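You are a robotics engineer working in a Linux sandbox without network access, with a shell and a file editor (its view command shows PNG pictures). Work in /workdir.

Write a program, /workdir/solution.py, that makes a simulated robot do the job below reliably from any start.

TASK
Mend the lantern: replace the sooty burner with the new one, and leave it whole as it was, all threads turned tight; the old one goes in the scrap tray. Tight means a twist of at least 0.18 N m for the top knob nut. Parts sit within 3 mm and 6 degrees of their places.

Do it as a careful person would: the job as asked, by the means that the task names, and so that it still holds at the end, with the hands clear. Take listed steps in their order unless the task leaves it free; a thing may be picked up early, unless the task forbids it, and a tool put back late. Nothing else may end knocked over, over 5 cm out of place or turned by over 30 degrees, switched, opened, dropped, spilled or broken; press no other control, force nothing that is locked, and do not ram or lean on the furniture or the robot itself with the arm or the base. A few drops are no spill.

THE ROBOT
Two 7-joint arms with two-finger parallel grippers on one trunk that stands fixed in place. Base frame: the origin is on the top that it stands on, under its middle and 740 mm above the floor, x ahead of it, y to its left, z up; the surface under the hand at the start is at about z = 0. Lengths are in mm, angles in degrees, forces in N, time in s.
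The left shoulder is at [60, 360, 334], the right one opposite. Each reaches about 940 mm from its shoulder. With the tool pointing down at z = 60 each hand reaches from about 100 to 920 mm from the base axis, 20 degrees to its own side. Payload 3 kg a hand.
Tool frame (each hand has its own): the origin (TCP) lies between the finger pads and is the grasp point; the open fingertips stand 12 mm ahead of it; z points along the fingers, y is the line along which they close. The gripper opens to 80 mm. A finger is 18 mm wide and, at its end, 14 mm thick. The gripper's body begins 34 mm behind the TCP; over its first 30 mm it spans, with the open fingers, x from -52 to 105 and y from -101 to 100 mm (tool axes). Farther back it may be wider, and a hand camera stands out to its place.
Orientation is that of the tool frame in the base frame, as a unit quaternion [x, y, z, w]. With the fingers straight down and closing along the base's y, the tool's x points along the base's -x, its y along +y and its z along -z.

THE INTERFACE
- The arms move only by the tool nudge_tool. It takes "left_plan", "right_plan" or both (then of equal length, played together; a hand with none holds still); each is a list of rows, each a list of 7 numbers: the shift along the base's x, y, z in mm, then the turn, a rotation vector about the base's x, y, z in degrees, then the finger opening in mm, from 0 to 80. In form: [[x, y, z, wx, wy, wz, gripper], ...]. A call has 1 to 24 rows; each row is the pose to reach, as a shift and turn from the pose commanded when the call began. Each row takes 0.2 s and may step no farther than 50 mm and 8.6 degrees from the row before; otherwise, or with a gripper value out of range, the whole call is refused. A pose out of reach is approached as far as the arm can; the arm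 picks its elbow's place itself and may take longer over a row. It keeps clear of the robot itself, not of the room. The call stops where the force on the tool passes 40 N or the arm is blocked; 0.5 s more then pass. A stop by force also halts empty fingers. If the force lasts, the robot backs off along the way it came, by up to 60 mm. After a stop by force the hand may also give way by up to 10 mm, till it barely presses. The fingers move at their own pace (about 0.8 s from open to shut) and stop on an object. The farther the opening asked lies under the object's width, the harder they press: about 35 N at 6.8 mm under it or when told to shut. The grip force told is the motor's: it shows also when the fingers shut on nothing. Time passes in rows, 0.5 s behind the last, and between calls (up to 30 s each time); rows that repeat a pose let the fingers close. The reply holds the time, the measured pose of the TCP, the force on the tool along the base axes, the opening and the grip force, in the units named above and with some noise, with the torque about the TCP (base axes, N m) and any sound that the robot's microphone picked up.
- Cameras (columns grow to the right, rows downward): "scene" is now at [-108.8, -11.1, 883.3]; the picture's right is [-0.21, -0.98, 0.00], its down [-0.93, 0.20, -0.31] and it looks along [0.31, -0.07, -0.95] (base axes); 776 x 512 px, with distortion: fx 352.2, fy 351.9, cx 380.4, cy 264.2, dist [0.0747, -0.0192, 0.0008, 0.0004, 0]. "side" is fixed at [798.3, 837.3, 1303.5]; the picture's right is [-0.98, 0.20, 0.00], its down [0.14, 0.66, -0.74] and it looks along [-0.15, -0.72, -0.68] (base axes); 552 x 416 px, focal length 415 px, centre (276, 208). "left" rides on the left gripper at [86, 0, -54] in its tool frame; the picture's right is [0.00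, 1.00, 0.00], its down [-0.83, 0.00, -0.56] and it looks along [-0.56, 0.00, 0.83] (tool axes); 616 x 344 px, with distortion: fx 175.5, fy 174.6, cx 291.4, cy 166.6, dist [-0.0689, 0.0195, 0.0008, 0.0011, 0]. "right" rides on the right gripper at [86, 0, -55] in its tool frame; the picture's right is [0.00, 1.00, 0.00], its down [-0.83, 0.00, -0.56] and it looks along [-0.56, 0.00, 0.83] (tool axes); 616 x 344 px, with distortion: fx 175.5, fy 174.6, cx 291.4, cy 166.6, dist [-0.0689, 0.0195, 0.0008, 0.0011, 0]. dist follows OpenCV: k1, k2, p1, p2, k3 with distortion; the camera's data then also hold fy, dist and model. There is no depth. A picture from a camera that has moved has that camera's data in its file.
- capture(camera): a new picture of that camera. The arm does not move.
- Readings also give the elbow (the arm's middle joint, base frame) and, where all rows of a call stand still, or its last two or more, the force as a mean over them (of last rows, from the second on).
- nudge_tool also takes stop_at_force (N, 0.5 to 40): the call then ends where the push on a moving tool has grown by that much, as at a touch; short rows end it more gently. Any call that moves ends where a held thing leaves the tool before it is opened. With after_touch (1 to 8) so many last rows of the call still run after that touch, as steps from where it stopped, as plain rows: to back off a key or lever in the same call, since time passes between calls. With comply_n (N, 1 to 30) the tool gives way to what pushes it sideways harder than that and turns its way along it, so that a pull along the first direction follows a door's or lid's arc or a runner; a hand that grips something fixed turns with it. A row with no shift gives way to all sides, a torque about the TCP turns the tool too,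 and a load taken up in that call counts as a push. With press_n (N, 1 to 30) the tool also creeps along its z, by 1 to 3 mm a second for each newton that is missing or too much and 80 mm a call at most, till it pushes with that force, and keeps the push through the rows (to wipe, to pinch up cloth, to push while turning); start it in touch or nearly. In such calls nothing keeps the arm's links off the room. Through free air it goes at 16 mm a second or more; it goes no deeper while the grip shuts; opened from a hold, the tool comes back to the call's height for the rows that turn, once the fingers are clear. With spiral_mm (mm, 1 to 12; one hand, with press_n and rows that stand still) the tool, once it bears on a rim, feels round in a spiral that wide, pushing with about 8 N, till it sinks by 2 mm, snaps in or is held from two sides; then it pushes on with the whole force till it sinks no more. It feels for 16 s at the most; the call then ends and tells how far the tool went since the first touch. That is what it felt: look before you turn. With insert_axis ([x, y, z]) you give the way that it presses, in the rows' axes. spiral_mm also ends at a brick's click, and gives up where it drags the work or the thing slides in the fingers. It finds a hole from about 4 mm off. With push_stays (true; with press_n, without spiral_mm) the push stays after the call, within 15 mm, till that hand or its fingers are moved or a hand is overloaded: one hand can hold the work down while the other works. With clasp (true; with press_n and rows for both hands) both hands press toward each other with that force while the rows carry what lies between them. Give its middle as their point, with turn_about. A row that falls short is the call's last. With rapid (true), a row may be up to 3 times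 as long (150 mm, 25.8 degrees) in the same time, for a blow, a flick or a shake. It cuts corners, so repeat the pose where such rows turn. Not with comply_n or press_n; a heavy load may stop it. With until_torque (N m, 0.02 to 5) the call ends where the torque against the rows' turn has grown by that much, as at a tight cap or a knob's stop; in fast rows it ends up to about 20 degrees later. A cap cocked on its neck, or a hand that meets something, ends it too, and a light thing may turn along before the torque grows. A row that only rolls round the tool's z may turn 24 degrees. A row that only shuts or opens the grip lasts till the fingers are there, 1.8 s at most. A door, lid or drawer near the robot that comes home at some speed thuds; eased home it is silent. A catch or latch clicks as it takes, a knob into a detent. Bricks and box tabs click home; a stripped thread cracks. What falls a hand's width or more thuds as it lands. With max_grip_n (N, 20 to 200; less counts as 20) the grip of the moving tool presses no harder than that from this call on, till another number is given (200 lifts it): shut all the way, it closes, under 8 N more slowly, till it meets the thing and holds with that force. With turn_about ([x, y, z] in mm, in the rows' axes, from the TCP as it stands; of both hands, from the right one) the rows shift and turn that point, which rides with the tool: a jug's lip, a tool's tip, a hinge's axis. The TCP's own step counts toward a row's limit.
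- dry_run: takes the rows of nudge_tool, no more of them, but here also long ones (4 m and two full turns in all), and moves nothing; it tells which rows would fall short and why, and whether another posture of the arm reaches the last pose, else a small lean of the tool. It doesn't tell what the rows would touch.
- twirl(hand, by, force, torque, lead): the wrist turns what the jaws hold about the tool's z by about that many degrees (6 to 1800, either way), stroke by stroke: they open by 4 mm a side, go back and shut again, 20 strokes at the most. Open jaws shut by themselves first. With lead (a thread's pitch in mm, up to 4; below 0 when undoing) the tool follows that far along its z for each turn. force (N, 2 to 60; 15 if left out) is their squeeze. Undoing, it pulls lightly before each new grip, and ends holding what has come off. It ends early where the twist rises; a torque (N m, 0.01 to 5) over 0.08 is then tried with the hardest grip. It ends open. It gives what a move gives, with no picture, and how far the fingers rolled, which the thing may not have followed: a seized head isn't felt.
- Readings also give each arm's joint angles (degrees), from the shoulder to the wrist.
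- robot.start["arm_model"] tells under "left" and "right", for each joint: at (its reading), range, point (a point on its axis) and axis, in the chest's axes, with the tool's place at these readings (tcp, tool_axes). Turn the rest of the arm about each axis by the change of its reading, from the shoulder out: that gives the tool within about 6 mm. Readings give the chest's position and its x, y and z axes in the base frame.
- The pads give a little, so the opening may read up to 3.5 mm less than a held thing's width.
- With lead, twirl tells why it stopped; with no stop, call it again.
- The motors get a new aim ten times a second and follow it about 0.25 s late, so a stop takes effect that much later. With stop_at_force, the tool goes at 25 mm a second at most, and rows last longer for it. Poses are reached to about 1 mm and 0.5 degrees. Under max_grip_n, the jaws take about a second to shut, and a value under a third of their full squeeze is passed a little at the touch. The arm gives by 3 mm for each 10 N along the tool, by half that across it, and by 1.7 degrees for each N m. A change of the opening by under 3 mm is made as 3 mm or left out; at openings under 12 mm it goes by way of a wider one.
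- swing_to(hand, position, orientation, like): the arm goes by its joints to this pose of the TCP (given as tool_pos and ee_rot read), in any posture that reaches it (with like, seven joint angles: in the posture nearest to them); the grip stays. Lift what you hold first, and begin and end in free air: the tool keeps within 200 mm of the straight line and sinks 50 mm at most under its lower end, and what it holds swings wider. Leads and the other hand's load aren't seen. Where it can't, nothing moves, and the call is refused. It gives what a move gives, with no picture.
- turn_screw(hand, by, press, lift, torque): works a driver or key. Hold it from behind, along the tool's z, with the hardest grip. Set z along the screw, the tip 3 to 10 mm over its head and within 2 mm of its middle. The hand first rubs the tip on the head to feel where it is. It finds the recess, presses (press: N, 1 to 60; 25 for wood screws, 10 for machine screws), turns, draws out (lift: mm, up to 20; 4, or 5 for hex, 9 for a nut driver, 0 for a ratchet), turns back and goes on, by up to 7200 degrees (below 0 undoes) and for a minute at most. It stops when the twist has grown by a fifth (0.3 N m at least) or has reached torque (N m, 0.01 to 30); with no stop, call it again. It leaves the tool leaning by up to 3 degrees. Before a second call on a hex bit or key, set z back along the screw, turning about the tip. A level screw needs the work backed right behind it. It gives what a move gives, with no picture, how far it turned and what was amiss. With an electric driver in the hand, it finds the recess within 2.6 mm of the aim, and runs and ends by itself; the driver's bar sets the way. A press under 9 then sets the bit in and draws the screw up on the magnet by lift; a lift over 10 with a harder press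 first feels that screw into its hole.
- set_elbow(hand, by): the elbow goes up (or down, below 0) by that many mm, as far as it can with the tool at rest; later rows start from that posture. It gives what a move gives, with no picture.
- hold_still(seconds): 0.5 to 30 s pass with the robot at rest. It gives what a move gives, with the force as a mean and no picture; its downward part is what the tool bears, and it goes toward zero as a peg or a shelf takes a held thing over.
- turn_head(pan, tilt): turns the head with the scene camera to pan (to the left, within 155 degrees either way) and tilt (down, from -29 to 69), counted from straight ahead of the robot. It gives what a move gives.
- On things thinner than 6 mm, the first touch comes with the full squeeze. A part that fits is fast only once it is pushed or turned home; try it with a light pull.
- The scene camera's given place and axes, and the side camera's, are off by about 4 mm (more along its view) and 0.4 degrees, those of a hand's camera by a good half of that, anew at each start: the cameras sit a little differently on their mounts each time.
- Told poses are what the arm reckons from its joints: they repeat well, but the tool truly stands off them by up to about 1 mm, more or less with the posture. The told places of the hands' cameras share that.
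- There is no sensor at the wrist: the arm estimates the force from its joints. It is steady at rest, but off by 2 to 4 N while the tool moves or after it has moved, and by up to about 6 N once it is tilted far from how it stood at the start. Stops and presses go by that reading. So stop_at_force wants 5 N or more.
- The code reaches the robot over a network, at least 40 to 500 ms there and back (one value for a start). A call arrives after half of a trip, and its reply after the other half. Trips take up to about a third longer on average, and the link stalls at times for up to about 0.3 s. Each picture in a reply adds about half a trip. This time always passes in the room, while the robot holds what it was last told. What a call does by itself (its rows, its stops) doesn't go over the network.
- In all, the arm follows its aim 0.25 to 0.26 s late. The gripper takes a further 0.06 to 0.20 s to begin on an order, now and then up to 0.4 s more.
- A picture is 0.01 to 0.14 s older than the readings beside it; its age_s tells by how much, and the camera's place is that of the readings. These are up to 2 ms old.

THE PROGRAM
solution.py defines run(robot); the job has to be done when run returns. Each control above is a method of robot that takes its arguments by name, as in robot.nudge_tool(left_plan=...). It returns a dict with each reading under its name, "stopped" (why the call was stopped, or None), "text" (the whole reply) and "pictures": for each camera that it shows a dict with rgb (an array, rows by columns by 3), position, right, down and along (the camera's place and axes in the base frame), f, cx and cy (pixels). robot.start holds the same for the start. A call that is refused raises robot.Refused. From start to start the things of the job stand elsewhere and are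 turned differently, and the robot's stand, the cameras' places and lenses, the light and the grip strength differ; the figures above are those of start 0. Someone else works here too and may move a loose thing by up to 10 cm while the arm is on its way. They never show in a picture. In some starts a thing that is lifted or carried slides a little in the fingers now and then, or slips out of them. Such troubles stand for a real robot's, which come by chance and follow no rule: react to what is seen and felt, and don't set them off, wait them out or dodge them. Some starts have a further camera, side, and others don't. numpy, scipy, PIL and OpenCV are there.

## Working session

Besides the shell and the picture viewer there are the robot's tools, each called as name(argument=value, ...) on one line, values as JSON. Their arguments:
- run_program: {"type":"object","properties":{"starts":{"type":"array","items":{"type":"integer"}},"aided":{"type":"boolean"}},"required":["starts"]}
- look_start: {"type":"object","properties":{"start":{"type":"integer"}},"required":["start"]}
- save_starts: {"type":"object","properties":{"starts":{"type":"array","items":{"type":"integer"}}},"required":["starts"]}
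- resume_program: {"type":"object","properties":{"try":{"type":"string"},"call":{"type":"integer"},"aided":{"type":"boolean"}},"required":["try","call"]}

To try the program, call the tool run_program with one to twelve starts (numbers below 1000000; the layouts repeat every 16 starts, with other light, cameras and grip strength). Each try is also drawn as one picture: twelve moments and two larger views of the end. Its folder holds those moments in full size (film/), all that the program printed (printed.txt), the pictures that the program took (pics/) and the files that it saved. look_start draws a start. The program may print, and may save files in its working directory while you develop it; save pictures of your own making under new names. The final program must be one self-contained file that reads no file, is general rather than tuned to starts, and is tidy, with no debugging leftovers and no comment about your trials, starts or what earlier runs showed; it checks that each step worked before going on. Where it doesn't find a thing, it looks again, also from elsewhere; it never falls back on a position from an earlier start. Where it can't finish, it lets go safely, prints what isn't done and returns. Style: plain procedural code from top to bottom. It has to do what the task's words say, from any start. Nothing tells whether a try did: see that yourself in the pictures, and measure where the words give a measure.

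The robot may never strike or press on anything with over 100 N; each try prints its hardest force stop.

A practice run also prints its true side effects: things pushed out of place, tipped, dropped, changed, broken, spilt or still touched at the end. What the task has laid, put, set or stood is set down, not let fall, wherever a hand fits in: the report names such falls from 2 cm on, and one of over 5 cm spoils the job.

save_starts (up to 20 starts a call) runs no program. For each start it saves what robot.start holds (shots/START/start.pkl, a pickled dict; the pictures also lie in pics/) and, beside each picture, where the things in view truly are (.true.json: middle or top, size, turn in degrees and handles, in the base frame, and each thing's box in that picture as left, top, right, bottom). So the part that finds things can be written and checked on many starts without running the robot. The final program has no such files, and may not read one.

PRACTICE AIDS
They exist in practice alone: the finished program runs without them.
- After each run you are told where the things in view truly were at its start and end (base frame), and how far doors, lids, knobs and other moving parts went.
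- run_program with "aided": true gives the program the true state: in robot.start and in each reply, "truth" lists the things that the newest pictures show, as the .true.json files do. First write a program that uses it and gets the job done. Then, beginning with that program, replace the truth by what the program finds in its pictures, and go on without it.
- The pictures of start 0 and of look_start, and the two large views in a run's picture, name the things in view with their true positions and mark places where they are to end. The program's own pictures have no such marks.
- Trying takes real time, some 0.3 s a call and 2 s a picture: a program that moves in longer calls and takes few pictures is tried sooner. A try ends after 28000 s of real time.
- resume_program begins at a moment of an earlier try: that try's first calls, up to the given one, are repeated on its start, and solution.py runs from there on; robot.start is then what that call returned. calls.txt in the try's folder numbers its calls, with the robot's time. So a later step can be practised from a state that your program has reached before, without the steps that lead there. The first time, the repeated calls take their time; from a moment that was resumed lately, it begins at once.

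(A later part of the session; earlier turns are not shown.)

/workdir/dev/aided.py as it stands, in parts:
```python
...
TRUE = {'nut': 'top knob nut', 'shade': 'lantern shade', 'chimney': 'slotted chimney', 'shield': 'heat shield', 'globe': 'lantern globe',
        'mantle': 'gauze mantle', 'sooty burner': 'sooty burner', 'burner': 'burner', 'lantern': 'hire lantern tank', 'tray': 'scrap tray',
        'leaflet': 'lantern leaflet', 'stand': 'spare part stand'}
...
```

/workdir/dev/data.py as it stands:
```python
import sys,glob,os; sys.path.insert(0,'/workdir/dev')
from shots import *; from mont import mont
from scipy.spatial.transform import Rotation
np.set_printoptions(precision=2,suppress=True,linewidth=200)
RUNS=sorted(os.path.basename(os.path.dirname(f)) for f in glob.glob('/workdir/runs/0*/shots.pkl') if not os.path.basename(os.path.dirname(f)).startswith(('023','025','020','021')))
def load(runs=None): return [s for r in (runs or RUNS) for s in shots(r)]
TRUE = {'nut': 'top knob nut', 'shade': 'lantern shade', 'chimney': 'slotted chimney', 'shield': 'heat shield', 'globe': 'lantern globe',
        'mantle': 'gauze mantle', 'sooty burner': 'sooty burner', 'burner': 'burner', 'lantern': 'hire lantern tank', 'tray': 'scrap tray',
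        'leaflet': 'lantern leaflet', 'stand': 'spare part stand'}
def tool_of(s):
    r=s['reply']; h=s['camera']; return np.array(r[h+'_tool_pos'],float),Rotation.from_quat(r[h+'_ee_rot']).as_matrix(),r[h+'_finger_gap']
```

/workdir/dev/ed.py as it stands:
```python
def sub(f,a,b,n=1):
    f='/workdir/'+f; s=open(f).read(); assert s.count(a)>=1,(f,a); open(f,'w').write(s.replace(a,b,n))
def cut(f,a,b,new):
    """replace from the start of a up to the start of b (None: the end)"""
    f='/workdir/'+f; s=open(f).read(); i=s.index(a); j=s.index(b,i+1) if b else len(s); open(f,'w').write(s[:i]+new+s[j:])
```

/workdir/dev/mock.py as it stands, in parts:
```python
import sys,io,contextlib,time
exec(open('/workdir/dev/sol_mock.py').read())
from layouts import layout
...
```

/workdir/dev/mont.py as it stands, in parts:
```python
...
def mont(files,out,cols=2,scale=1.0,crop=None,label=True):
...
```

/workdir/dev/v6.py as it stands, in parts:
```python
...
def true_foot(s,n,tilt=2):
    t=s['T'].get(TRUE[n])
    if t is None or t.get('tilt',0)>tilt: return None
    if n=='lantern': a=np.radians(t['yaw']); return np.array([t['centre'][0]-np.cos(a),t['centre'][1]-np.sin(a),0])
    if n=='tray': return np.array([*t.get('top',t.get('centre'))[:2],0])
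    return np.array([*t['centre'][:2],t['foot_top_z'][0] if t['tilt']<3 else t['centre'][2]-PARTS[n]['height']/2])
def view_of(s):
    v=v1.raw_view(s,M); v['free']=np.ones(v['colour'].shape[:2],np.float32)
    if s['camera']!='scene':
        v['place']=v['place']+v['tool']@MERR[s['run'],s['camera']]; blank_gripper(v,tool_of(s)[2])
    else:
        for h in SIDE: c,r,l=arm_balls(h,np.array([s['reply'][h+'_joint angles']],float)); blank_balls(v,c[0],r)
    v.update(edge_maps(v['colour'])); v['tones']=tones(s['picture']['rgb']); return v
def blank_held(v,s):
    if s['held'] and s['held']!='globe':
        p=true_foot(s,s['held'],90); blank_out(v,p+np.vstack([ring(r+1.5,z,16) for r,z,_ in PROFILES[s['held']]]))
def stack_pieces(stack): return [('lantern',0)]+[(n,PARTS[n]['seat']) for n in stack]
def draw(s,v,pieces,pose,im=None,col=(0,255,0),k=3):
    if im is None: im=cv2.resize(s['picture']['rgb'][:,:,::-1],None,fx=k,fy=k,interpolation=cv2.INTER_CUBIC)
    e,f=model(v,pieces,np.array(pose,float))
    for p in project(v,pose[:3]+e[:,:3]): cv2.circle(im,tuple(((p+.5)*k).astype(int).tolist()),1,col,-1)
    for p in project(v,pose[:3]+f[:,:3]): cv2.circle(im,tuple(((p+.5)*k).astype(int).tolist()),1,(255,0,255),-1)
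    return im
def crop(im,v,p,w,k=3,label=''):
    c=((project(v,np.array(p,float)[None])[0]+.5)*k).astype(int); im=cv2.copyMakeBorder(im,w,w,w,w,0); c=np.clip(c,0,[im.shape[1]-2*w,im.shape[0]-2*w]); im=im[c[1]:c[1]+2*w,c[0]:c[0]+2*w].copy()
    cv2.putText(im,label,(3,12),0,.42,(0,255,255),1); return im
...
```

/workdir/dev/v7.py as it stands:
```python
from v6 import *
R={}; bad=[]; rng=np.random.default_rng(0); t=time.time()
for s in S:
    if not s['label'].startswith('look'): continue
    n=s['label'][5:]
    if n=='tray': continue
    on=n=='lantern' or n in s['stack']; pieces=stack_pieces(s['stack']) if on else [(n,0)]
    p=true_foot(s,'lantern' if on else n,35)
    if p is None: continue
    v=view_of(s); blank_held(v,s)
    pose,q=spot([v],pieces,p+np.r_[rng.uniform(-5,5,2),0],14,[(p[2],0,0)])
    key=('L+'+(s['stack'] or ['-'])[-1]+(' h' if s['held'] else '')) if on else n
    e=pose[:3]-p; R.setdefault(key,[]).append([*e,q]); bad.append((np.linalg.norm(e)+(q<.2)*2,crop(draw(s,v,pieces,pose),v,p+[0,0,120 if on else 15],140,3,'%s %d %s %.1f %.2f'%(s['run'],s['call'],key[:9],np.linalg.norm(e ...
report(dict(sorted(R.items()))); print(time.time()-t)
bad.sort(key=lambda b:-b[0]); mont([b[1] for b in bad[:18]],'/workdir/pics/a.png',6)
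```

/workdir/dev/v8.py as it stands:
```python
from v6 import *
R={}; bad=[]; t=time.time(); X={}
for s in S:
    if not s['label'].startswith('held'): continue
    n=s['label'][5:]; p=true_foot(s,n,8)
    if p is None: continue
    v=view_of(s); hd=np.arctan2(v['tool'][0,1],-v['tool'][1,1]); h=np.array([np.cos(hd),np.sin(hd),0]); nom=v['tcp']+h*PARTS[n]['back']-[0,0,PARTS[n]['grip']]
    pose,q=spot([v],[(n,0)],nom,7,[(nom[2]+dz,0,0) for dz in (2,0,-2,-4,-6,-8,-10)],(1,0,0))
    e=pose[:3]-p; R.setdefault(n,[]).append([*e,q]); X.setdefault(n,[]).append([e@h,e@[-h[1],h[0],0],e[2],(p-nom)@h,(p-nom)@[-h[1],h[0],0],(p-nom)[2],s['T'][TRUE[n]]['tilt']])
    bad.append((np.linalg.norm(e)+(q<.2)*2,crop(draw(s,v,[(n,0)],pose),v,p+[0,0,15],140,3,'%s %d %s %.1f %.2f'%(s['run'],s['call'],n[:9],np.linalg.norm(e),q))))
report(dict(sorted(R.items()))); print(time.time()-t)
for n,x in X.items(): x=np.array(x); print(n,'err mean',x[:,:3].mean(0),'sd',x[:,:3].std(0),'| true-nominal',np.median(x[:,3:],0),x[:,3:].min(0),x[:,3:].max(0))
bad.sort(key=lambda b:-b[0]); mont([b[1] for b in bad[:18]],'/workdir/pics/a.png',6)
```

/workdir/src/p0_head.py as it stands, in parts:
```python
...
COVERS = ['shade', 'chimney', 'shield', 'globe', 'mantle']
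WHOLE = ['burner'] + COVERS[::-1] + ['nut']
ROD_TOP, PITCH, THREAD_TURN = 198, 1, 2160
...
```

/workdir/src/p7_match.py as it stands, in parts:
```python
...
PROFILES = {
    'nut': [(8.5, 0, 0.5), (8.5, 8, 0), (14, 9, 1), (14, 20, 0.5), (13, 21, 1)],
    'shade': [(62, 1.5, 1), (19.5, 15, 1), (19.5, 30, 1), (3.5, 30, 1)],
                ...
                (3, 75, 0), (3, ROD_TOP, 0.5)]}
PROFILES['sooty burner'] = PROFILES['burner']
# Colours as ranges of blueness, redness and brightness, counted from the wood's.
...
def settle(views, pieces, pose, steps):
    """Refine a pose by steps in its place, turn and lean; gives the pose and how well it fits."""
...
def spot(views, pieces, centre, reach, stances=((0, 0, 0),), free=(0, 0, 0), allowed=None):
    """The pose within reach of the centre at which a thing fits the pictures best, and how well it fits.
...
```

View /workdir/pics/a.png

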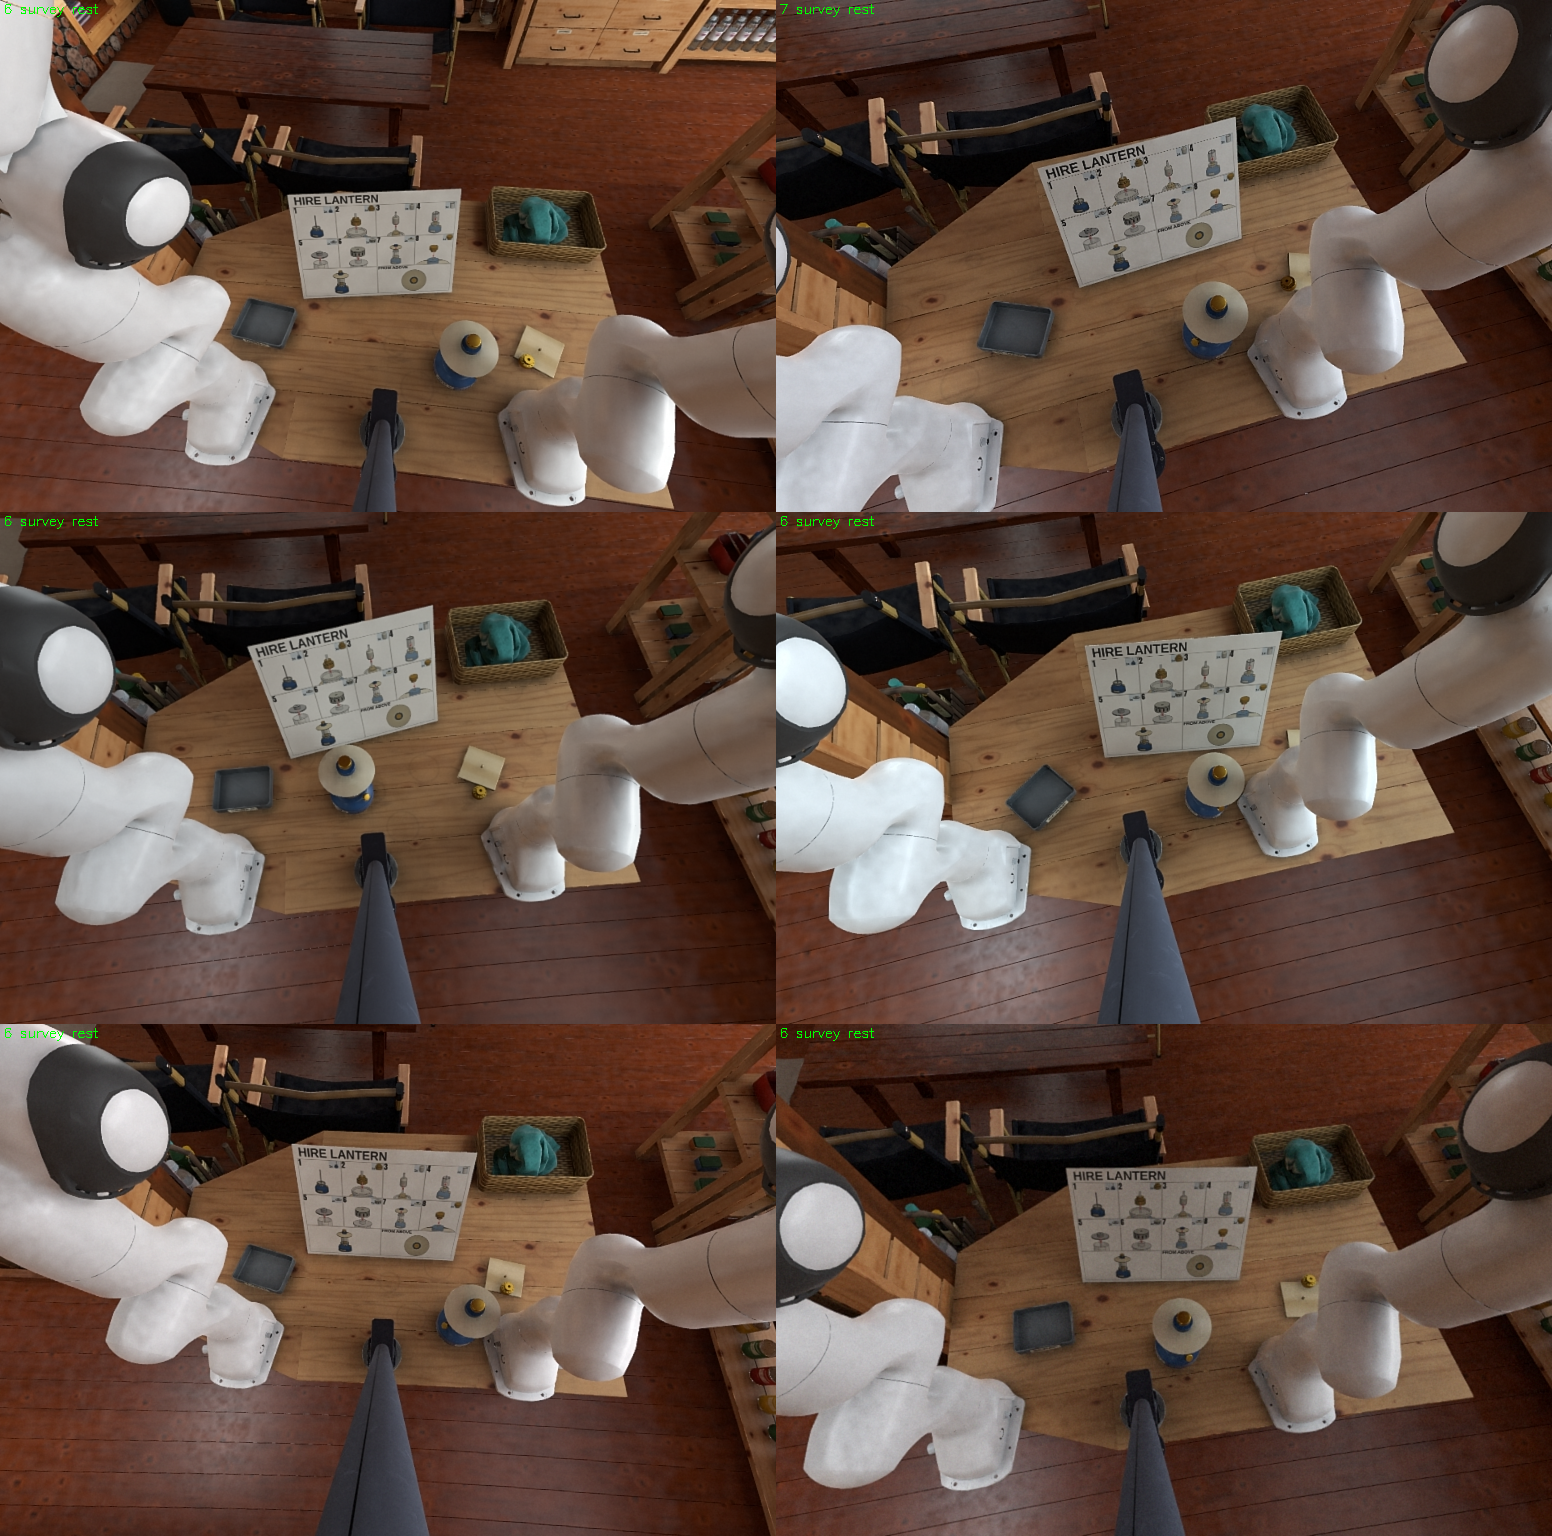

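```bash
cd /workdir; grep -h -B6 "^MOVED" runs/02[246]*/log.txt | grep -E "^(>|MOVED|      TRUTH)" | cut -c1-150; python3 - <<'P'
import sys; sys.path.insert(0,'/workdir/dev')
from ed import *
cut('src/p7_match.py',"    'nut': [(8.5","PROFILES['sooty","""    'nut': [(8.5, 0, 0.5), (8.5, 8, 0), (14, 9, 1), (14, 20, 0.25), (12.8, 21, 1)],
    'shade': [(62.2, 2.5, 1), (19.5, 15, 1), (19.5, 30, 1), (3.5, 30, 1)],
    'chimney': [(25, 1, 0.5), (24.5, 23, 1), (3.2, 23, 1)],
    'shield': [(33, 3, 1), (11.2, 6, 0), (11.2, 17, 0.5), (3.5, 17, 1)],
    'globe': [(26.3, 0, 0.7), (28.75, 0, 0.3), (28.75, 70, 1)],
    'mantle': [(10, 0, 0.5), (14, 6, 0.5), (14, 30, 1), (10, 36, 0.5), (3.5, 36, 1)],
    'burner': [(16.5, 0, 0.5), (16.5, 14, 1), (11.2, 14, 0), (11.2, 23.5, 0.5), (3.3, 24, 1)],
    'lantern': [(48, 0, 0), (55.2, 30, 1), (48, 50, 0), (33, 68, 0), (35, 81, 1), (30, 81, 1), (30, 75, 0),
                (3, 75, 0), (3, ROD_TOP, 0.5)]}
""")
P
cd dev; OMP_NUM_THREADS=1 python3 v7.py; OMP_NUM_THREADS=1 python3 v8.py; cat layouts.py; grep -A12 '"scrap tray"' ../shots/0/pics/000_scene.true.json | tr -d '\n ' | head -c 600
```

```text
L+- h                  n 15 err50/90/max [1.8 2.9 7.3]  dz [0. 0. 0.] score min/10/50 [0.1  0.17 0.22] 
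L+burner h             n 15 err50/90/max [1.5 2.2 2.5]  dz [0. 0. 0.] score min/10/50 [0.47 0.49 0.55] 
L+chimney              n 17 err50/90/max [1.6 2.2 3.2]  dz [0. 0. 0.] score min/10/50 [0.55 0.57 0.6 ] 
L+chimney h            n 16 err50/90/max [1.4 2.6 3.3]  dz [0. 0. 0.] score min/10/50 [0.38 0.39 0.44] 
L+globe                n 16 err50/90/max [1.1 1.9 2.2]  dz [0. 0. 0.] score min/10/50 [0.54 0.59 0.64] 
L+globe h              n 14 err50/90/max [1.7 2.9 4.7]  dz [0. 0. 0.] score min/10/50 [0.37 0.41 0.61] 
L+mantle               n 16 err50/90/max [1.3 1.8 1.9]  dz [0. 0. 0.] score min/10/50 [0.49 0.58 0.69] 
L+mantle h             n 15 err50/90/max [2.  2.9 3.1]  dz [0. 0. 0.] score min/10/50 [0.17 0.22 0.24] 
L+nut                  n 21 err50/90/max [0.6 1.2 1.5]  dz [0. 0. 0.] score min/10/50 [0.72 0.73 0.77] 
L+shade                n 18 err50/90/max [0.9 1.7 2.2]  dz [0. 0. 0.] score min/10/50 [0.69 0.77 0.79] 
L+shade h              n 13 err50/90/max [1.  1.5 1.7]  dz [0. 0. 0.] score min/10/50 [0.67 0.68 0.71] 
L+shield               n 16 err50/90/max [1.7 2.4 2.4]  dz [0. 0. 0.] score min/10/50 [0.52 0.55 0.59] 
L+shield h             n 14 err50/90/max [2.  2.6 2.7]  dz [0. 0. 0.] score min/10/50 [0.55 0.57 0.6 ] 
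L+sooty burner         n 16 err50/90/max [1.3 1.9 2. ]  dz [0. 0. 0.] score min/10/50 [0.7  0.7  0.73] 
burner                 n 82 err50/90/max [0.6 1.1 4.7]  dz [0. 0. 0.] score min/10/50 [0.21 0.72 0.82] 
chimney                n 32 err50/90/max [ 0.8  1.5 12.5]  dz [0. 0. 0.] score min/10/50 [0.55 0.67 0.74] 
globe                  n 31 err50/90/max [0.5 0.9 1.3]  dz [0. 0. 0.] score min/10/50 [0.52 0.56 0.71] 
mantle                 n 31 err50/90/max [0.6 1.1 1.8]  dz [0. 0. 0.] score min/10/50 [0.82 0.83 0.87] 
nut                    n 33 err50/90/max [1.  1.6 2. ]  dz [0. 0. 0.] score min/10/50 [0.65 0.66 0.73] 
shade                  n 34 err50/90/max [0.7 1.2 1.8]  dz [0. 0. 0.] score min/10/50 [0.9  0.9  0.91] 
shield                 n 33 err50/90/max [0.6 1.  5.4]  dz [0. 0. 0.] score min/10/50 [0.55 0.69 0.75] 
sooty burner           n  2 err50/90/max [0.5 0.7 0.7]  dz [0. 0. 0.] score min/10/50 [0.81 0.81 0.81] 
25.116701364517212
burner                 n 15 err50/90/max [0.7 1.4 1.6]  dz [-4.4 -1.4  0.7] score min/10/50 [0.47 0.5  0.55] 
chimney                n 30 err50/90/max [0.9 1.4 2. ]  dz [-1.4 -0.1  2. ] score min/10/50 [0.55 0.56 0.64] 
globe                  n 31 err50/90/max [0.6 0.9 1. ]  dz [-5.  -0.4  0.6] score min/10/50 [0.27 0.37 0.49] 
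mantle                 n 31 err50/90/max [0.5 0.8 1.3]  dz [-1.4 -0.1  0.8] score min/10/50 [0.28 0.5  0.77] 
nut                    n 32 err50/90/max [1.6 2.3 3.3]  dz [-2.9 -0.8  0.9] score min/10/50 [0.3  0.39 0.54] 
shade                  n 34 err50/90/max [0.5 1.  1.2]  dz [-0.6  0.1  1.5] score min/10/50 [0.68 0.7  0.77] 
shield                 n 30 err50/90/max [0.7 1.2 1.8]  dz [-1.6  0.5  2.6] score min/10/50 [0.47 0.58 0.65] 
sooty burner           n  1 err50/90/max [0.8 0.8 0.8]  dz [-0.2 -0.2 -0.2] score min/10/50 [0.51 0.51 0.51] 
12.629338502883911
nut err mean [-1.16  0.02 -0.73] sd [1.15 0.41 0.96] | true-nominal [ 0.13  0.04 -0.35  0.  ] [-2.01 -0.67 -4.05  0.  ] [3.39 0.51 0.41 1.  ]
shade err mean [-0.13 -0.02  0.15] sd [0.5  0.31 0.47] | true-nominal [0.13 0.08 0.53 0.  ] [-1.74 -0.69 -9.03  0.  ] [3.86 0.67 1.71 1.  ]
chimney err mean [ 0.32 -0.1   0.14] sd [0.83 0.41 0.87] | true-nominal [ 0.01 -0.    0.01  0.  ] [-1.66 -0.74 -1.22  0.  ] [2.52 0.84 2.19 1.  ]
shield err mean [-0.08 -0.11  0.41] sd [0.74 0.42 1.01] | true-nominal [-0.1   0.1  -0.25  0.  ] [-1.96 -0.55 -6.04  0.  ] [2.19 0.92 0.83 1.  ]
globe err mean [ 0.01  0.14 -0.46] sd [0.45 0.45 0.97] | true-nominal [-0.19 -0.08  0.07  0.  ] [-2.08 -1.05 -1.01  0.  ] [1.28 0.63 0.76 1.  ]
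mantle err mean [ 0.01 -0.11 -0.08] sd [0.4  0.44 0.42] | true-nominal [-0.23  0.1   0.03  0.  ] [-1.9  -0.75 -1.92  0.  ] [1.56 0.93 1.37 2.  ]
burner err mean [-0.18  0.01 -1.21] sd [0.52 0.68 1.27] | true-nominal [-0.18 -0.1  -0.2   0.  ] [-1.98 -0.78 -3.94  0.  ] [1.22 1.   0.52 1.  ]
sooty burner err mean [-0.51 -0.61 -0.2 ] sd [0. 0. 0.] | true-nominal [0.16 0.36 0.58 0.  ] [0.16 0.36 0.58 0.  ] [0.16 0.36 0.58 0.  ]
import pickle,json,numpy as np,glob
def layout(i):
    s=pickle.load(open(f'/workdir/shots/{i}/start.pkl','rb')); T={}
    for f in glob.glob(f'/workdir/shots/{i}/pics/*.true.json'):
        j=json.load(open(f)); j=j['things'] if isinstance(j,dict) else j
        for t in j:
            T.setdefault(t['name'],{}).update(t)
    return s,T
if __name__=='__main__':
    for i in (0,2,4): print(layout(i)[1])
{"time_s":0.0,"things":[{"name":"hirelanterntank","centre":[92.0,-191.0,99.0],"size":[112.0,110.0,198.0],"yaw":-157.0,"tilt":0,"foot_top_z":[0.0,198.0],"box":[409,273,451,307]},{"name":"burner","centre":[127.0,-545.0,18.0],"size":[34.0,34.0,24.0],"yaw":-15.0,"tilt":23,"foot_top_z":[0.0,36.0]},{"name":"lanternshade","centre":[93.0,-190.0,175.0],"size":[124.0,124.0,30.0],"yaw":-157.0,"tilt":0,"foot_top_z":[160.0,190.0],"box":[411,240,469,295]},{"name":"topknobnut","centre":[93.0,-190.0,200.0],"size":[29.0,29.0,21.0],"yaw":-157.0,"tilt":0,"foot_top_z":[190.0,211.0],"box":[436,253,450,268]},{"name
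```

```bash
cd /workdir/dev; cat > v10.py <<'P'
from v6 import *
D=[]
for s in S:
    if not s['label'].startswith('look'): continue
    n=s['label'][5:]
    if not (n=='lantern' or n in s['stack']): continue
    p=true_foot(s,'lantern',3)
    if p is None: continue
    v=view_of(s); blank_held(v,s); 
    for k in ('rgb','colour','broad'): v.pop(k)
    v['tones']=v['tones'].astype(np.float32)
    D.append((s['stack'],s['held'],p,v))
    if len(D)>=150: break
def test(label):
    R={}; rng=np.random.default_rng(0)
    for stack,held,p,v in D:
        pose,q=settle([v],stack_pieces(stack),np.r_[p+np.r_[rng.uniform(-1,1,2),0],0,0],[1,1,0,0,0])
        hd=np.arctan2(v['tool'][0,1],-v['tool'][1,1]); h=np.array([np.cos(hd),np.sin(hd),0]); e=pose[:3]-p
        R.setdefault((stack or ['-'])[-1][:4]+('h' if held else ''),[]).append([e@h,e@[-h[1],h[0],0],q])
    A=np.vstack(list(R.values())); print(label,'ALL mean',A.mean(0),'sd',A[:,:2].std(0),'rms',np.sqrt((A[:,:2]**2).sum(1).mean()).round(2))
    print('   ',' '.join('%s %.1f/%.1f'%(k,np.mean(r,0)[0],np.std(r,0)[0]) for k,r in sorted(R.items())))
if __name__=='__main__':
  for z,w in ((30,1),(26,1),(22,1),(26,.3),(26,0)):
    PROFILES['lantern'][1]=(55,z,w); test((z,w))
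P
OMP_NUM_THREADS=1 python3 v10.py
```

```text
(30, 1) ALL mean [0.56 0.69 0.59] sd [1.04 0.78] rms 1.58
    -h 0.7/1.0 burnh 0.5/0.9 chim 1.2/0.8 chimh -0.5/1.5 glob 0.7/0.6 globh 1.4/1.4 mant 0.6/0.6 manth 1.1/0.7 nut 0.2/0.6 shad 0.2/0.7 shadh -0.2/0.6 shie 0.9/0.6 shieh 0.5/1.2 soot 0.4/0.8
(26, 1) ALL mean [0.57 0.69 0.58] sd [1.07 0.77] rms 1.59
    -h 0.3/1.0 burnh 0.8/1.0 chim 1.3/0.8 chimh -0.5/1.5 glob 0.7/0.6 globh 1.5/1.5 mant 0.6/0.6 manth 1.3/0.7 nut 0.2/0.6 shad 0.2/0.7 shadh -0.2/0.6 shie 1.0/0.7 shieh 0.5/1.2 soot 0.5/0.8
(22, 1) ALL mean [0.53 0.65 0.58] sd [1.04 0.78] rms 1.55
    -h 0.0/1.0 burnh 0.5/1.1 chim 1.3/0.8 chimh -0.4/1.4 glob 0.7/0.6 globh 1.4/1.3 mant 0.5/0.6 manth 1.3/0.8 nut 0.2/0.6 shad 0.2/0.7 shadh -0.2/0.6 shie 1.0/0.7 shieh 0.7/1.1 soot 0.4/0.8
(26, 0.3) ALL mean [0.51 0.66 0.57] sd [1.08 0.76] rms 1.56
    -h 0.1/1.0 burnh 0.4/1.1 chim 1.3/0.8 chimh -0.5/1.5 glob 0.7/0.6 globh 1.5/1.5 mant 0.5/0.6 manth 1.2/0.7 nut 0.2/0.6 shad 0.2/0.7 shadh -0.2/0.6 shie 0.9/0.7 shieh 0.4/1.2 soot 0.4/0.8
(26, 0) ALL mean [0.52 0.59 0.57] sd [1.04 0.78] rms 1.52
    -h -0.0/1.0 burnh 0.3/1.1 chim 1.3/0.8 chimh -0.4/1.3 glob 0.7/0.7 globh 1.5/1.6 mant 0.5/0.6 manth 1.2/0.7 nut 0.2/0.6 shad 0.2/0.7 shadh -0.1/0.6 shie 0.9/0.7 shieh 0.8/1.0 soot 0.4/0.8
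```

```bash
cd /workdir/dev; cat > v11.py <<'P'
from v6 import *
R={}; rng=np.random.default_rng(0)
for s in S:
    if not s['label'].startswith(('look','after')): continue
    n=s['label'].split(' ',1)[1]
    if n=='tray': continue
    stack=s['stack']; on=n=='lantern' or n in stack; pieces=stack_pieces(stack) if on else [(n,0)]
    p=true_foot(s,'lantern' if on else n,3)
    if p is None: continue
    if on and stack: 
        t=true_foot(s,stack[-1],3); top=t-p if t is not None else np.zeros(3)
    else: top=np.zeros(3)
    v=view_of(s); blank_held(v,s)
    pose,q=settle([v],pieces,np.r_[p+np.r_[rng.uniform(-1,1,2),0],0,0],[1,1,0,0,0])
    hd=np.arctan2(v['tool'][0,1],-v['tool'][1,1]); h=np.array([np.cos(hd),np.sin(hd),0]); e=pose[:3]-p; l=np.array([-h[1],h[0],0])
    R.setdefault((s['camera'],'L' if on else 'T',s['label'][:4]),[]).append([e@h,e@l,e[0],e[1],top@h,top@l,q])
    R.setdefault((s['run'],s['camera'],'L' if on else 'T'),[]).append([e@h,e@l,e[0],e[1],top@h,top@l,q])
for k,r in sorted(R.items()): 
    if len(r)>5: print(k,len(r),np.median(r,0),np.std(r,0)[:4])
P
OMP_NUM_THREADS=1 python3 v11.py
```

```text
('022_start2', 'left', 'L') 15 [-0.21  0.93  0.61 -0.71 -0.43 -0.07  0.57] [0.96 0.85 0.95 0.83]
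('022_start2', 'left', 'T') 12 [-0.18  0.12  0.34  0.    0.    0.    0.75] [0.43 0.38 0.37 0.34]
('022_start7', 'left', 'T') 7 [ 0.57 -0.01 -0.67 -0.61  0.    0.    0.77] [0.93 1.94 1.72 0.37]
('022_start7', 'right', 'L') 6 [ 1.26  0.93 -1.51 -0.76  0.28  0.78  0.76] [0.96 1.05 0.57 0.81]
('022_start7', 'right', 'T') 6 [ 0.35  0.03 -0.64 -0.01  0.    0.    0.76] [0.62 0.47 0.34 0.37]
('024_start0', 'left', 'L') 13 [ 1.19  0.71 -0.83 -1.34  0.45  0.41  0.6 ] [1.15 0.92 0.76 0.97]
('024_start0', 'left', 'T') 10 [ 0.16  0.16 -0.16 -0.3   0.    0.    0.79] [0.36 0.51 0.4  0.42]
('024_start0', 'right', 'L') 7 [ 1.68  0.94  0.46 -1.87  0.37  0.21  0.58] [0.54 0.2  0.24 0.5 ]
('024_start0', 'right', 'T') 6 [-0.29  0.45  0.17 -0.26  0.    0.    0.74] [0.1  0.65 0.54 0.55]
('024_start12', 'right', 'L') 18 [ 0.98  0.39 -0.51 -0.83  0.61 -0.15  0.67] [0.52 0.86 0.49 0.72]
('024_start12', 'right', 'T') 13 [ 0.5   0.5  -0.56 -0.65  0.    0.    0.78] [0.76 0.49 0.45 0.57]
('024_start14', 'right', 'L') 18 [ 1.27  0.66 -0.11 -1.2  -0.01  0.13  0.63] [0.51 0.4  0.65 0.5 ]
('024_start14', 'right', 'T') 14 [ 0.23  0.15 -0.07  0.01  0.    0.    0.74] [0.3  0.29 0.36 0.33]
('024_start3', 'left', 'L') 20 [-0.46  0.6   0.52 -0.71  0.15  0.73  0.62] [0.76 0.67 0.66 0.68]
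('024_start3', 'left', 'T') 13 [-0.55 -0.09  0.67  0.17  0.    0.    0.77] [0.35 0.57 0.25 0.34]
('024_start5', 'left', 'L') 12 [ 1.    1.44 -0.81 -1.22  0.02  0.34  0.67] [0.71 0.63 0.67 0.86]
('024_start5', 'left', 'T') 9 [-0.36  0.23  0.35 -0.1   0.    0.    0.76] [0.28 0.33 0.24 0.37]
('024_start5', 'right', 'L') 8 [ 0.61 -0.06 -0.31 -0.32  0.03  0.24  0.74] [0.65 0.43 0.45 0.74]
('024_start5', 'right', 'T') 6 [ 0.04  0.25  0.16 -0.56  0.    0.    0.86] [0.47 0.37 0.23 0.22]
('024_start6', 'left', 'L') 20 [-0.07  0.79  0.39 -0.8   0.36  0.71  0.56] [0.51 0.57 0.51 0.48]
('024_start6', 'left', 'T') 14 [ 0.03 -0.01  0.01  0.18  0.    0.    0.76] [0.51 0.43 0.5  0.37]
('024_start8', 'left', 'L') 20 [ 1.07  0.63 -1.21 -0.5   0.12  0.77  0.6 ] [0.85 0.51 0.97 0.51]
('024_start8', 'left', 'T') 15 [ 0.59  0.38 -0.43 -0.39  0.    0.    0.81] [0.51 0.29 0.33 0.49]
('024_start9', 'left', 'L') 20 [ 0.97  0.71 -0.9  -0.33  0.01  0.88  0.64] [0.64 0.54 0.78 0.76]
('024_start9', 'left', 'T') 15 [ 0.47 -0.05 -0.38  0.24  0.    0.    0.77] [1.2  1.22 0.89 1.39]
('026_start11', 'right', 'L') 21 [ 0.74  0.71  0.21 -1.36  0.54  0.32  0.63] [0.69 0.84 0.61 0.86]
('026_start11', 'right', 'T') 15 [0.07 0.08 0.1  0.03 0.   0.   0.83] [0.47 0.45 0.48 0.48]
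('026_start13', 'right', 'L') 20 [ 0.37  0.47 -0.55 -0.79 -0.02  0.39  0.61] [0.79 0.74 0.59 0.55]
('026_start13', 'right', 'T') 14 [ 0.    0.02 -0.18 -0.36  0.    0.    0.82] [0.56 0.41 0.28 0.55]
('026_start14', 'right', 'L') 16 [ 1.93  1.03 -0.03 -2.08  0.61  0.52  0.62] [0.68 0.42 0.77 0.5 ]
('026_start14', 'right', 'T') 14 [ 0.32  0.09 -0.07  0.02  0.    0.    0.79] [0.4  0.35 0.33 0.54]
('026_start17', 'left', 'L') 18 [ 1.36  0.42 -0.86 -0.73  0.14  0.02  0.65] [0.88 0.68 0.86 0.96]
('026_start17', 'left', 'T') 11 [ 0.67 -0.07 -0.81  0.28  0.    0.    0.71] [1.06 0.46 0.42 0.49]
('026_start23', 'left', 'T') 24 [-0.55  0.15  0.51 -0.29  0.    0.    0.83] [0.19 0.19 0.15 0.11]
('026_start4', 'left', 'L') 19 [ 0.2   0.87  0.12 -0.87  0.2   0.33  0.62] [0.75 0.72 0.77 0.68]
('026_start4', 'left', 'T') 14 [-0.21  0.28  0.28 -0.23  0.    0.    0.74] [0.39 0.59 0.51 0.51]
('left', 'L', 'afte') 44 [ 0.6   0.97 -0.38 -0.97  0.18  0.77  0.63] [0.93 0.62 0.92 0.6 ]
('left', 'L', 'look') 134 [ 0.37  0.71 -0.26 -0.58  0.14  0.17  0.62] [1.05 0.76 1.04 0.87]
('left', 'T', 'look') 160 [-0.13  0.15  0.17 -0.16  0.    0.    0.78] [0.68 0.74 0.74 0.67]
('right', 'L', 'afte') 39 [ 1.19  0.69 -0.11 -1.36  0.59  0.36  0.67] [0.84 0.73 0.65 0.85]
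('right', 'L', 'look') 88 [ 0.95  0.47 -0.28 -1.    0.16  0.14  0.63] [0.85 0.76 0.75 0.81]
('right', 'T', 'look') 115 [ 0.18  0.21 -0.09 -0.15  0.    0.    0.81] [0.57 0.45 0.49 0.56]
```

```bash
cd /workdir/dev; OMP_NUM_THREADS=1 python3 -c "
from v6 import *
D={}
for s in S:
    t=s['T'].get(TRUE['lantern']); n=s['T'].get(TRUE['nut'])
    if t and n and 'nut' in s['stack'] and s['held'] is None:
        a=np.radians(t['yaw']); d=np.array(n['centre'][:2])-t['centre'][:2]
        D[s['run'],round(t['yaw']/5)]=[d@[np.cos(a),np.sin(a)],d@[-np.sin(a),np.cos(a)],*d,t['yaw']]
D=np.array(list(D.values())); print(D.mean(0),D.std(0),len(D))
"
```

```text
[  -0.92    0.09    0.25    0.71 -105.68] [ 0.44  0.37  0.63  0.45 30.01] 28
```

```bash
cd /workdir/dev; cat > v12.py <<'P'
from v6 import *
R={}; rng=np.random.default_rng(0)
for s in S:
    if not s['label'].startswith(('look',)): continue
    n=s['label'].split(' ',1)[1]
    stack=s['stack']; on=n=='lantern' or n in stack
    if not on: continue
    pieces=stack_pieces(stack)
    p=true_foot(s,'lantern',3)
    if p is None: continue
    a=np.radians(s['T'][TRUE['lantern']]['yaw']); u=np.array([np.cos(a),np.sin(a),0]); w=np.array([-u[1],u[0],0])
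    t=true_foot(s,stack[-1],3) if stack else None; top=t-p if t is not None else np.zeros(3)
    v=view_of(s); blank_held(v,s)
    pose,q=settle([v],pieces,np.r_[p+np.r_[rng.uniform(-1,1,2),0],0,0],[1,1,0,0,0])
    hd=np.arctan2(v['tool'][0,1],-v['tool'][1,1]); h=np.array([np.cos(hd),np.sin(hd),0]); e=pose[:3]-p; l=np.array([-h[1],h[0],0])
    R.setdefault((stack or ['-'])[-1][:4]+('h' if s['held'] else ''),[]).append([e@h,e@l,e@u,e@w,top@u,top@w,q])
for k,r in sorted(R.items()): print(k,len(r),np.median(r,0),np.std(r,0)[:4])
P
OMP_NUM_THREADS=1 python3 v12.py
```

```text
-h 15 [0.6  0.97 0.97 0.33 0.   0.   0.22] [1.01 0.84 0.85 1.28]
burnh 15 [ 0.71  0.81  0.99 -0.1   1.    0.    0.55] [0.92 0.54 0.6  0.91]
chim 17 [ 1.29  0.68  0.54 -0.19  0.13 -0.22  0.6 ] [0.88 0.71 1.17 0.98]
chimh 16 [-0.33  0.5   0.8   0.6   1.    0.    0.44] [1.42 0.86 0.98 0.94]
glob 16 [ 0.72  0.71  0.74 -0.27 -0.11  0.09  0.65] [0.62 0.59 0.56 0.89]
globh 14 [ 1.26  0.77  1.22  0.06  1.   -0.    0.6 ] [1.25 0.74 1.13 1.2 ]
mant 16 [ 0.78  0.69  1.07 -0.2   0.22 -0.    0.69] [0.59 0.64 0.43 0.69]
manth 15 [ 1.29  1.28  1.29 -0.42  1.    0.    0.24] [0.77 0.56 0.79 1.26]
nut 21 [-0.12  0.13 -0.01 -0.17  0.03  0.    0.77] [0.58 0.49 0.51 0.55]
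shad 18 [ 0.2   0.24  0.47 -0.17  0.25 -0.1   0.79] [0.85 0.63 0.62 0.67]
shadh 13 [-0.29  0.41  0.55  0.08  0.78  0.    0.71] [0.7  0.55 0.66 0.58]
shie 16 [ 0.72  0.77  0.68 -0.14  0.16 -0.1   0.59] [0.88 1.04 1.   1.  ]
shieh 14 [1.25 1.36 1.49 0.1  0.62 0.   0.62] [1.16 0.78 0.69 1.19]
soot 16 [ 0.13  0.63  0.88 -0.05  0.64 -0.    0.73] [0.81 0.46 0.46 0.71]
```

```bash
cd /workdir/dev; OMP_NUM_THREADS=1 python3 -c "
from v6 import *
for s in S:
    if s['label'] in('after nut',):
        t=s['T'].get(TRUE['lantern']); a=np.radians(t['yaw']); o=[]
        for k in WHOLE:
            n=s['T'].get(TRUE[k])
            if n: d=np.array(n['centre'][:2])-t['centre'][:2]; o.append('%s %.1f %.1f'%(k,d@[np.cos(a),np.sin(a)],d@[-np.sin(a),np.cos(a)]))
        print(s['run'],t['yaw'],o)
"; for r in 026_start11 026_start13 026_start17 026_start4 026_start14; do echo $r; sed -n '/> seat_nut/,/twist/p' ../runs/$r/log.txt | cut -c1-90 | tail -12 | head -9; done
```

```text
026_start11 -108.0 ['burner 0.0 0.0', 'mantle -1.0 -0.3', 'globe 0.3 -1.0', 'shade -1.3 0.6', 'nut -1.0 -0.3']
026_start13 -135.0 ['burner -2.1 0.7', 'mantle -1.4 1.4', 'shade -2.1 0.7', 'nut -0.7 0.7']
026_start14 -82.0 ['burner -0.9 1.1', 'mantle -1.0 0.1', 'globe 0.0 0.0', 'shade -1.0 0.1', 'nut -1.0 0.1']
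026_start17 -129.0 ['burner -0.8 -0.6', 'globe -1.4 0.1', 'shade -1.4 0.1', 'nut -1.4 0.1']
026_start4 -73.0 ['burner -1.0 0.3', 'shield -1.0 0.3', 'shade 0.0 0.0', 'nut -1.0 0.3']
026_start11
  #360 t672 nudge r n1 [135.9 -20.9 208.3] h14 t0 g39.8 F[ 1  0 -1] Tz0.04 q[-36  61 109 1
  #361 t673 nudge r n1 [136.  -20.8 208.2] h11 t0 g39.8 F[1 0 0] Tz-0.09 q[-36  61 109 158
  #362 t674 nudge r n1 [136.1 -20.8 208.1] h8 t0 g39.8 F[1 0 0] Tz0.17 q[-36  60 109 158 -
  #363 t675 nudge r n1 [136.1 -20.8 208.1] h5 t0 g39.8 F[ 0 -2 -1] Tz-0.04 q[-36  60 109 1
  #364 t676 nudge r n2 [136.  -20.8 208. ] h3 t-0 g27.9 F[ 2 -6 11] Tz0.54 q[-37  60 109 1
  #365 t678 nudge r n2 [135.9 -20.7 207.9] h-0 t-0 g27.9 F[ 2 -5  9] Tz0.34 q[-37  59 110 
  #366 t679 nudge r n2 [135.7 -21.  207.8] h-3 t-0 g27.9 F[ 1 -4 13] Tz0.31 q[-37  59 110 
  #367 t680 nudge r n2 [135.7 -20.9 207.8] h-6 t-0 g27.9 F[ 1 -3 10] Tz0.56 q[-37  58 110 
TWIST 0.42
026_start13
  #425 t879 nudge r n1 [130.4 129.  207.5] h84 t1 g39.8 F[ 1  1 -1] Tz-0.03 q[  -4   53   
  #426 t880 nudge r n1 [130.5 129.  207.4] h81 t1 g39.8 F[1 2 0] Tz-0.04 q[  -4   52   91 
  #427 t882 nudge r n1 [130.6 129.1 207.4] h78 t1 g39.8 F[1 1 0] Tz-0.09 q[  -4   51   91 
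  #428 t883 nudge r n1 [130.4 129.2 207.4] h75 t1 g39.8 F[2 1 0] Tz-0.10 q[  -4   51   91 
  #429 t885 nudge r n2 [130.7 129.6 206.8] h73 t1 g28.0 F[ 2 -4 16] Tz0.07 q[  -4   50   9
  #430 t887 nudge r n2 [130.5 130.1 206.1] h69 t1 g27.7 F[ 1  0 15] Tz-0.13 q[  -4   50   
  #431 t888 nudge r n2 [130.6 130.2 205.7] h66 t0 g28.0 F[ 1  0 16] Tz0.08 q[  -4   49   9
  #432 t890 nudge r n2 [130.7 130.4 205.7] h64 t1 g28.0 F[ 1  0 17] Tz0.28 q[  -4   49   9
TWIST 0.14
026_start17
  #412 t725 nudge l n1 [ 165.2 -172.2  207.5] h146 t0 g39.7 F[ 1 -1 -1] Tz-0.10 q[ 20  17 
  #413 t726 nudge l n1 [ 165.1 -172.2  207.5] h143 t0 g39.7 F[ 1 -1 -1] Tz0.03 q[ 20  18  
  #414 t726 nudge l n1 [ 164.9 -172.3  207.6] h140 t0 g39.7 F[ 1 -1 -1] Tz0.01 q[ 19  18  
  #415 t728 nudge l n2 [ 166.8 -172.8  207.6] h138 t0 g27.5 F[ 3  4 14] Tz0.38 q[ 19  18  
  #416 t730 nudge l n2 [ 166.8 -172.8  207.2] h135 t0 g27.8 F[ 1  5 18] Tz0.43 q[ 19  18  
  #417 t731 nudge l n2 [ 166.7 -173.1  206.6] h132 t0 g27.8 F[ 1  2 16] Tz0.39 q[ 18  19  
  #418 t732 nudge l n2 [ 166.7 -173.1  206.2] h129 t-0 g27.8 F[ 1  2 15] Tz0.31 q[ 18  19 
TWIST 0.39
  #419 t734 nudge l n5 [ 164.8 -172.   205.4] h152 t0 g39.8 F[ 1  2 -1] Tz0.18 q[ 22  16  
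026_start4
  #427 t806 nudge l n1 [  83.9 -135.   208.6] h144 t-0 g39.7 F[ 2 -2  2] Tz-0.05 q[  1  38
  #428 t807 nudge l n1 [  84.  -135.1  208.6] h141 t-0 g39.7 F[ 2 -1  3] Tz0.00 q[  1  38 
  #429 t808 nudge l n1 [  83.8 -135.   208.4] h138 t-0 g39.7 F[ 2 -1  4] Tz-0.03 q[  1  40
  #430 t809 nudge l n1 [  84.  -134.9  209.4] h135 t-0 g39.7 F[ 1 -1  3] Tz0.00 q[  1  40 
  #431 t811 nudge l n2 [  84.  -135.   209.3] h133 t-0 g27.8 F[ 1  0 11] Tz0.29 q[  1  41 
  #432 t812 nudge l n2 [  84.  -135.   209.3] h130 t-0 g27.8 F[ 2  2 12] Tz0.31 q[  1  41 
  #433 t813 nudge l n2 [  84.1 -135.2  209.2] h127 t-0 g27.8 F[ 1  1 12] Tz0.26 q[  1  42 
  #434 t814 nudge l n2 [  84.3 -135.7  209.2] h124 t-0 g27.8 F[ 1 -2 11] Tz0.38 q[  1  42 
TWIST 0.33
026_start14
  #449 t880 nudge l n1 [ 110.1 -141.3  206.8] h54 t-0 g39.7 F[-1 -1  1] Tz0.03 q[ 20   7  
  #450 t881 nudge l n1 [ 110.1 -141.4  206.8] h51 t-0 g39.7 F[ 0 -1 -1] Tz-0.01 q[ 19   7 
  #451 t882 nudge l n1 [ 110.1 -141.4  206.7] h48 t-0 g39.7 F[-1 -1  0] Tz-0.03 q[ 19   7 
  #452 t884 nudge l n1 [ 110.  -141.4  206.7] h45 t-0 g39.7 F[-3 -2  0] Tz-0.03 q[ 18   7 
  #453 t885 nudge l n2 [ 110.4 -142.1  206.5] h43 t-0 g27.9 F[ 0  1 10] Tz0.24 q[ 18   7  
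  #454 t887 nudge l n2 [ 110.2 -142.4  206.1] h40 t-0 g27.9 F[-1  4 14] Tz0.30 q[ 18   8  
  #455 t888 nudge l n2 [ 110.1 -142.5  205.8] h37 t-0 g27.9 F[-3  2 16] Tz0.39 q[ 18   8  
  #456 t889 nudge l n2 [ 110.1 -142.5  205.8] h34 t-0 g27.9 F[-2  2 16] Tz0.45 q[ 17   8  
TWIST 0.36
```

```bash
cd /workdir/dev; cat > v13.py <<'P'
from v6 import *
R={}; bad=[]; T={}
SEARCH={'lantern':(stack_pieces(['sooty burner']+COVERS[::-1]+['nut']),(150,-30),330,[(0,0,0)],(0,0,0)),
 'tray':([('tray',0)],(220,290),260,[(0,t,0) for t in range(0,180,15)],(0,7,0)),
 'leaflet':([('leaflet',0)],(390,-40),220,[(0,t,0) for t in range(-120,-59,4)],(0,2,0)),
 'stand':([('stand',0)],(230,-400),260,[(0,t,0) for t in range(0,90,15)],(0,7,0)),
 'burner':([('burner',0)],(230,-400),260,[(0,0,0),(9,0,0)],(0,0,0))}
names=sys.argv[1].split(','); labels=sys.argv[2].split(',')
for s in S:
    if s['label'] not in labels: continue
    v=view_of(s)
    for n in names:
        pieces,c,reach,st,free=SEARCH[n]; t0=time.time()
        pose,q=spot([v],pieces,np.array(c,float),reach,st,free); T.setdefault(n,[]).append(time.time()-t0)
        t=s['T'].get(TRUE[n]); p=np.array([*t.get('centre',t.get('top'))[:2],0]) if t else np.array([999,999,0])
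        e=pose[:3]-p; da=(pose[3]-t['yaw']+45)%90-45 if t and n in PANELS else 0
        R.setdefault((n,s['label']),[]).append('%.0f/%.0f:%.2f'%(min(99,np.hypot(*e[:2])),da,q) if t else '--:%.2f'%q)
        bad.append((np.hypot(*e[:2])*(t is not None)+(q<.3)*20,crop(draw(s,v,pieces,pose,k=2),v,(p if t else pose[:3])+[0,0,100 if n in('leaflet','lantern') else 0],190 if n=='leaflet' else 110,2,'%s %s %.2f'%(s['run'],n,q))))
for k,r in R.items(): print(k,' '.join(r))
print({k:np.mean(v).round(1) for k,v in T.items()})
bad.sort(key=lambda b:-b[0]); mont([b[1] for b in bad[:12]],'/workdir/pics/a.png',4 if 'leaflet' in names else 6)
P
OMP_NUM_THREADS=1 python3 v13.py lantern,tray,leaflet "survey,survey rest"
```

```text
('lantern', 'survey') 12/0:0.76 3/0:0.81 2/0:0.78 6/0:0.79 5/0:0.77 8/0:0.79 6/0:0.83 3/0:0.79 6/0:0.81 4/0:0.83 9/0:0.80 2/0:0.79 3/0:0.75 8/0:0.77 5/0:0.82 6/0:0.83 0/0:0.84 3/0:0.77 1/0:0.78 8/0:0.80 6/0:0.81 8/0:0.77 5/0:0.82 3/0:0.77
('tray', 'survey') 12/-1:0.84 5/0:0.83 2/1:0.75 7/1:0.85 6/-1:0.83 10/-1:0.83 10/1:0.82 5/-1:0.86 13/-0:0.87 5/-0:0.86 9/0:0.86 13/-1:0.78 2/1:0.86 10/-1:0.83 10/0:0.72 10/1:0.82 2/-0:0.87 5/-1:0.84 3/0:0.84 5/0:0.75 13/-0:0.87 10/-1:0.83 10/0:0.72 5/-1:0.83
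('leaflet', 'survey') 11/0:0.90 5/0:0.87 5/-0:0.88 8/0:0.84 5/0:0.87 10/-1:0.87 6/-0:0.87 2/-0:0.90 7/0:0.88 8/-0:0.89 13/-0:0.75 4/1:0.70 4/1:0.90 9/-0:0.81 6/-0:0.91 6/-0:0.87 3/-0:0.90 1/0:0.90 6/-0:0.89 12/-0:0.80 7/0:0.88 9/-0:0.81 6/-0:0.91 1/0:0.90
('lantern', 'survey rest') 12/0:0.76 3/0:0.81 2/0:0.79 6/0:0.79 4/0:0.76 8/0:0.80 6/0:0.82 3/0:0.77 6/0:0.80 4/0:0.80 9/0:0.77 2/0:0.79 3/0:0.75 8/0:0.79 5/0:0.80 6/0:0.82 0/0:0.84 3/0:0.77 1/0:0.77 8/0:0.80 6/0:0.82
('tray', 'survey rest') 12/-1:0.84 5/0:0.84 2/1:0.83 6/1:0.85 6/-1:0.87 10/0:0.84 10/1:0.82 6/-1:0.86 13/0:0.87 5/-1:0.85 9/0:0.87 13/-1:0.76 2/1:0.87 10/1:0.82 9/-0:0.67 10/1:0.82 1/0:0.87 4/-1:0.82 3/-0:0.85 6/-1:0.84 13/0:0.87
('leaflet', 'survey rest') --:0.90 --:0.87 --:0.88 --:0.88 --:0.87 --:0.86 --:0.85 --:0.90 --:0.88 --:0.89 --:0.76 --:0.69 --:0.90 --:0.81 --:0.91 --:0.85 --:0.90 --:0.90 --:0.89 --:0.80 --:0.88
{'lantern': np.float64(1.0), 'tray': np.float64(0.8), 'leaflet': np.float64(0.8)}
```

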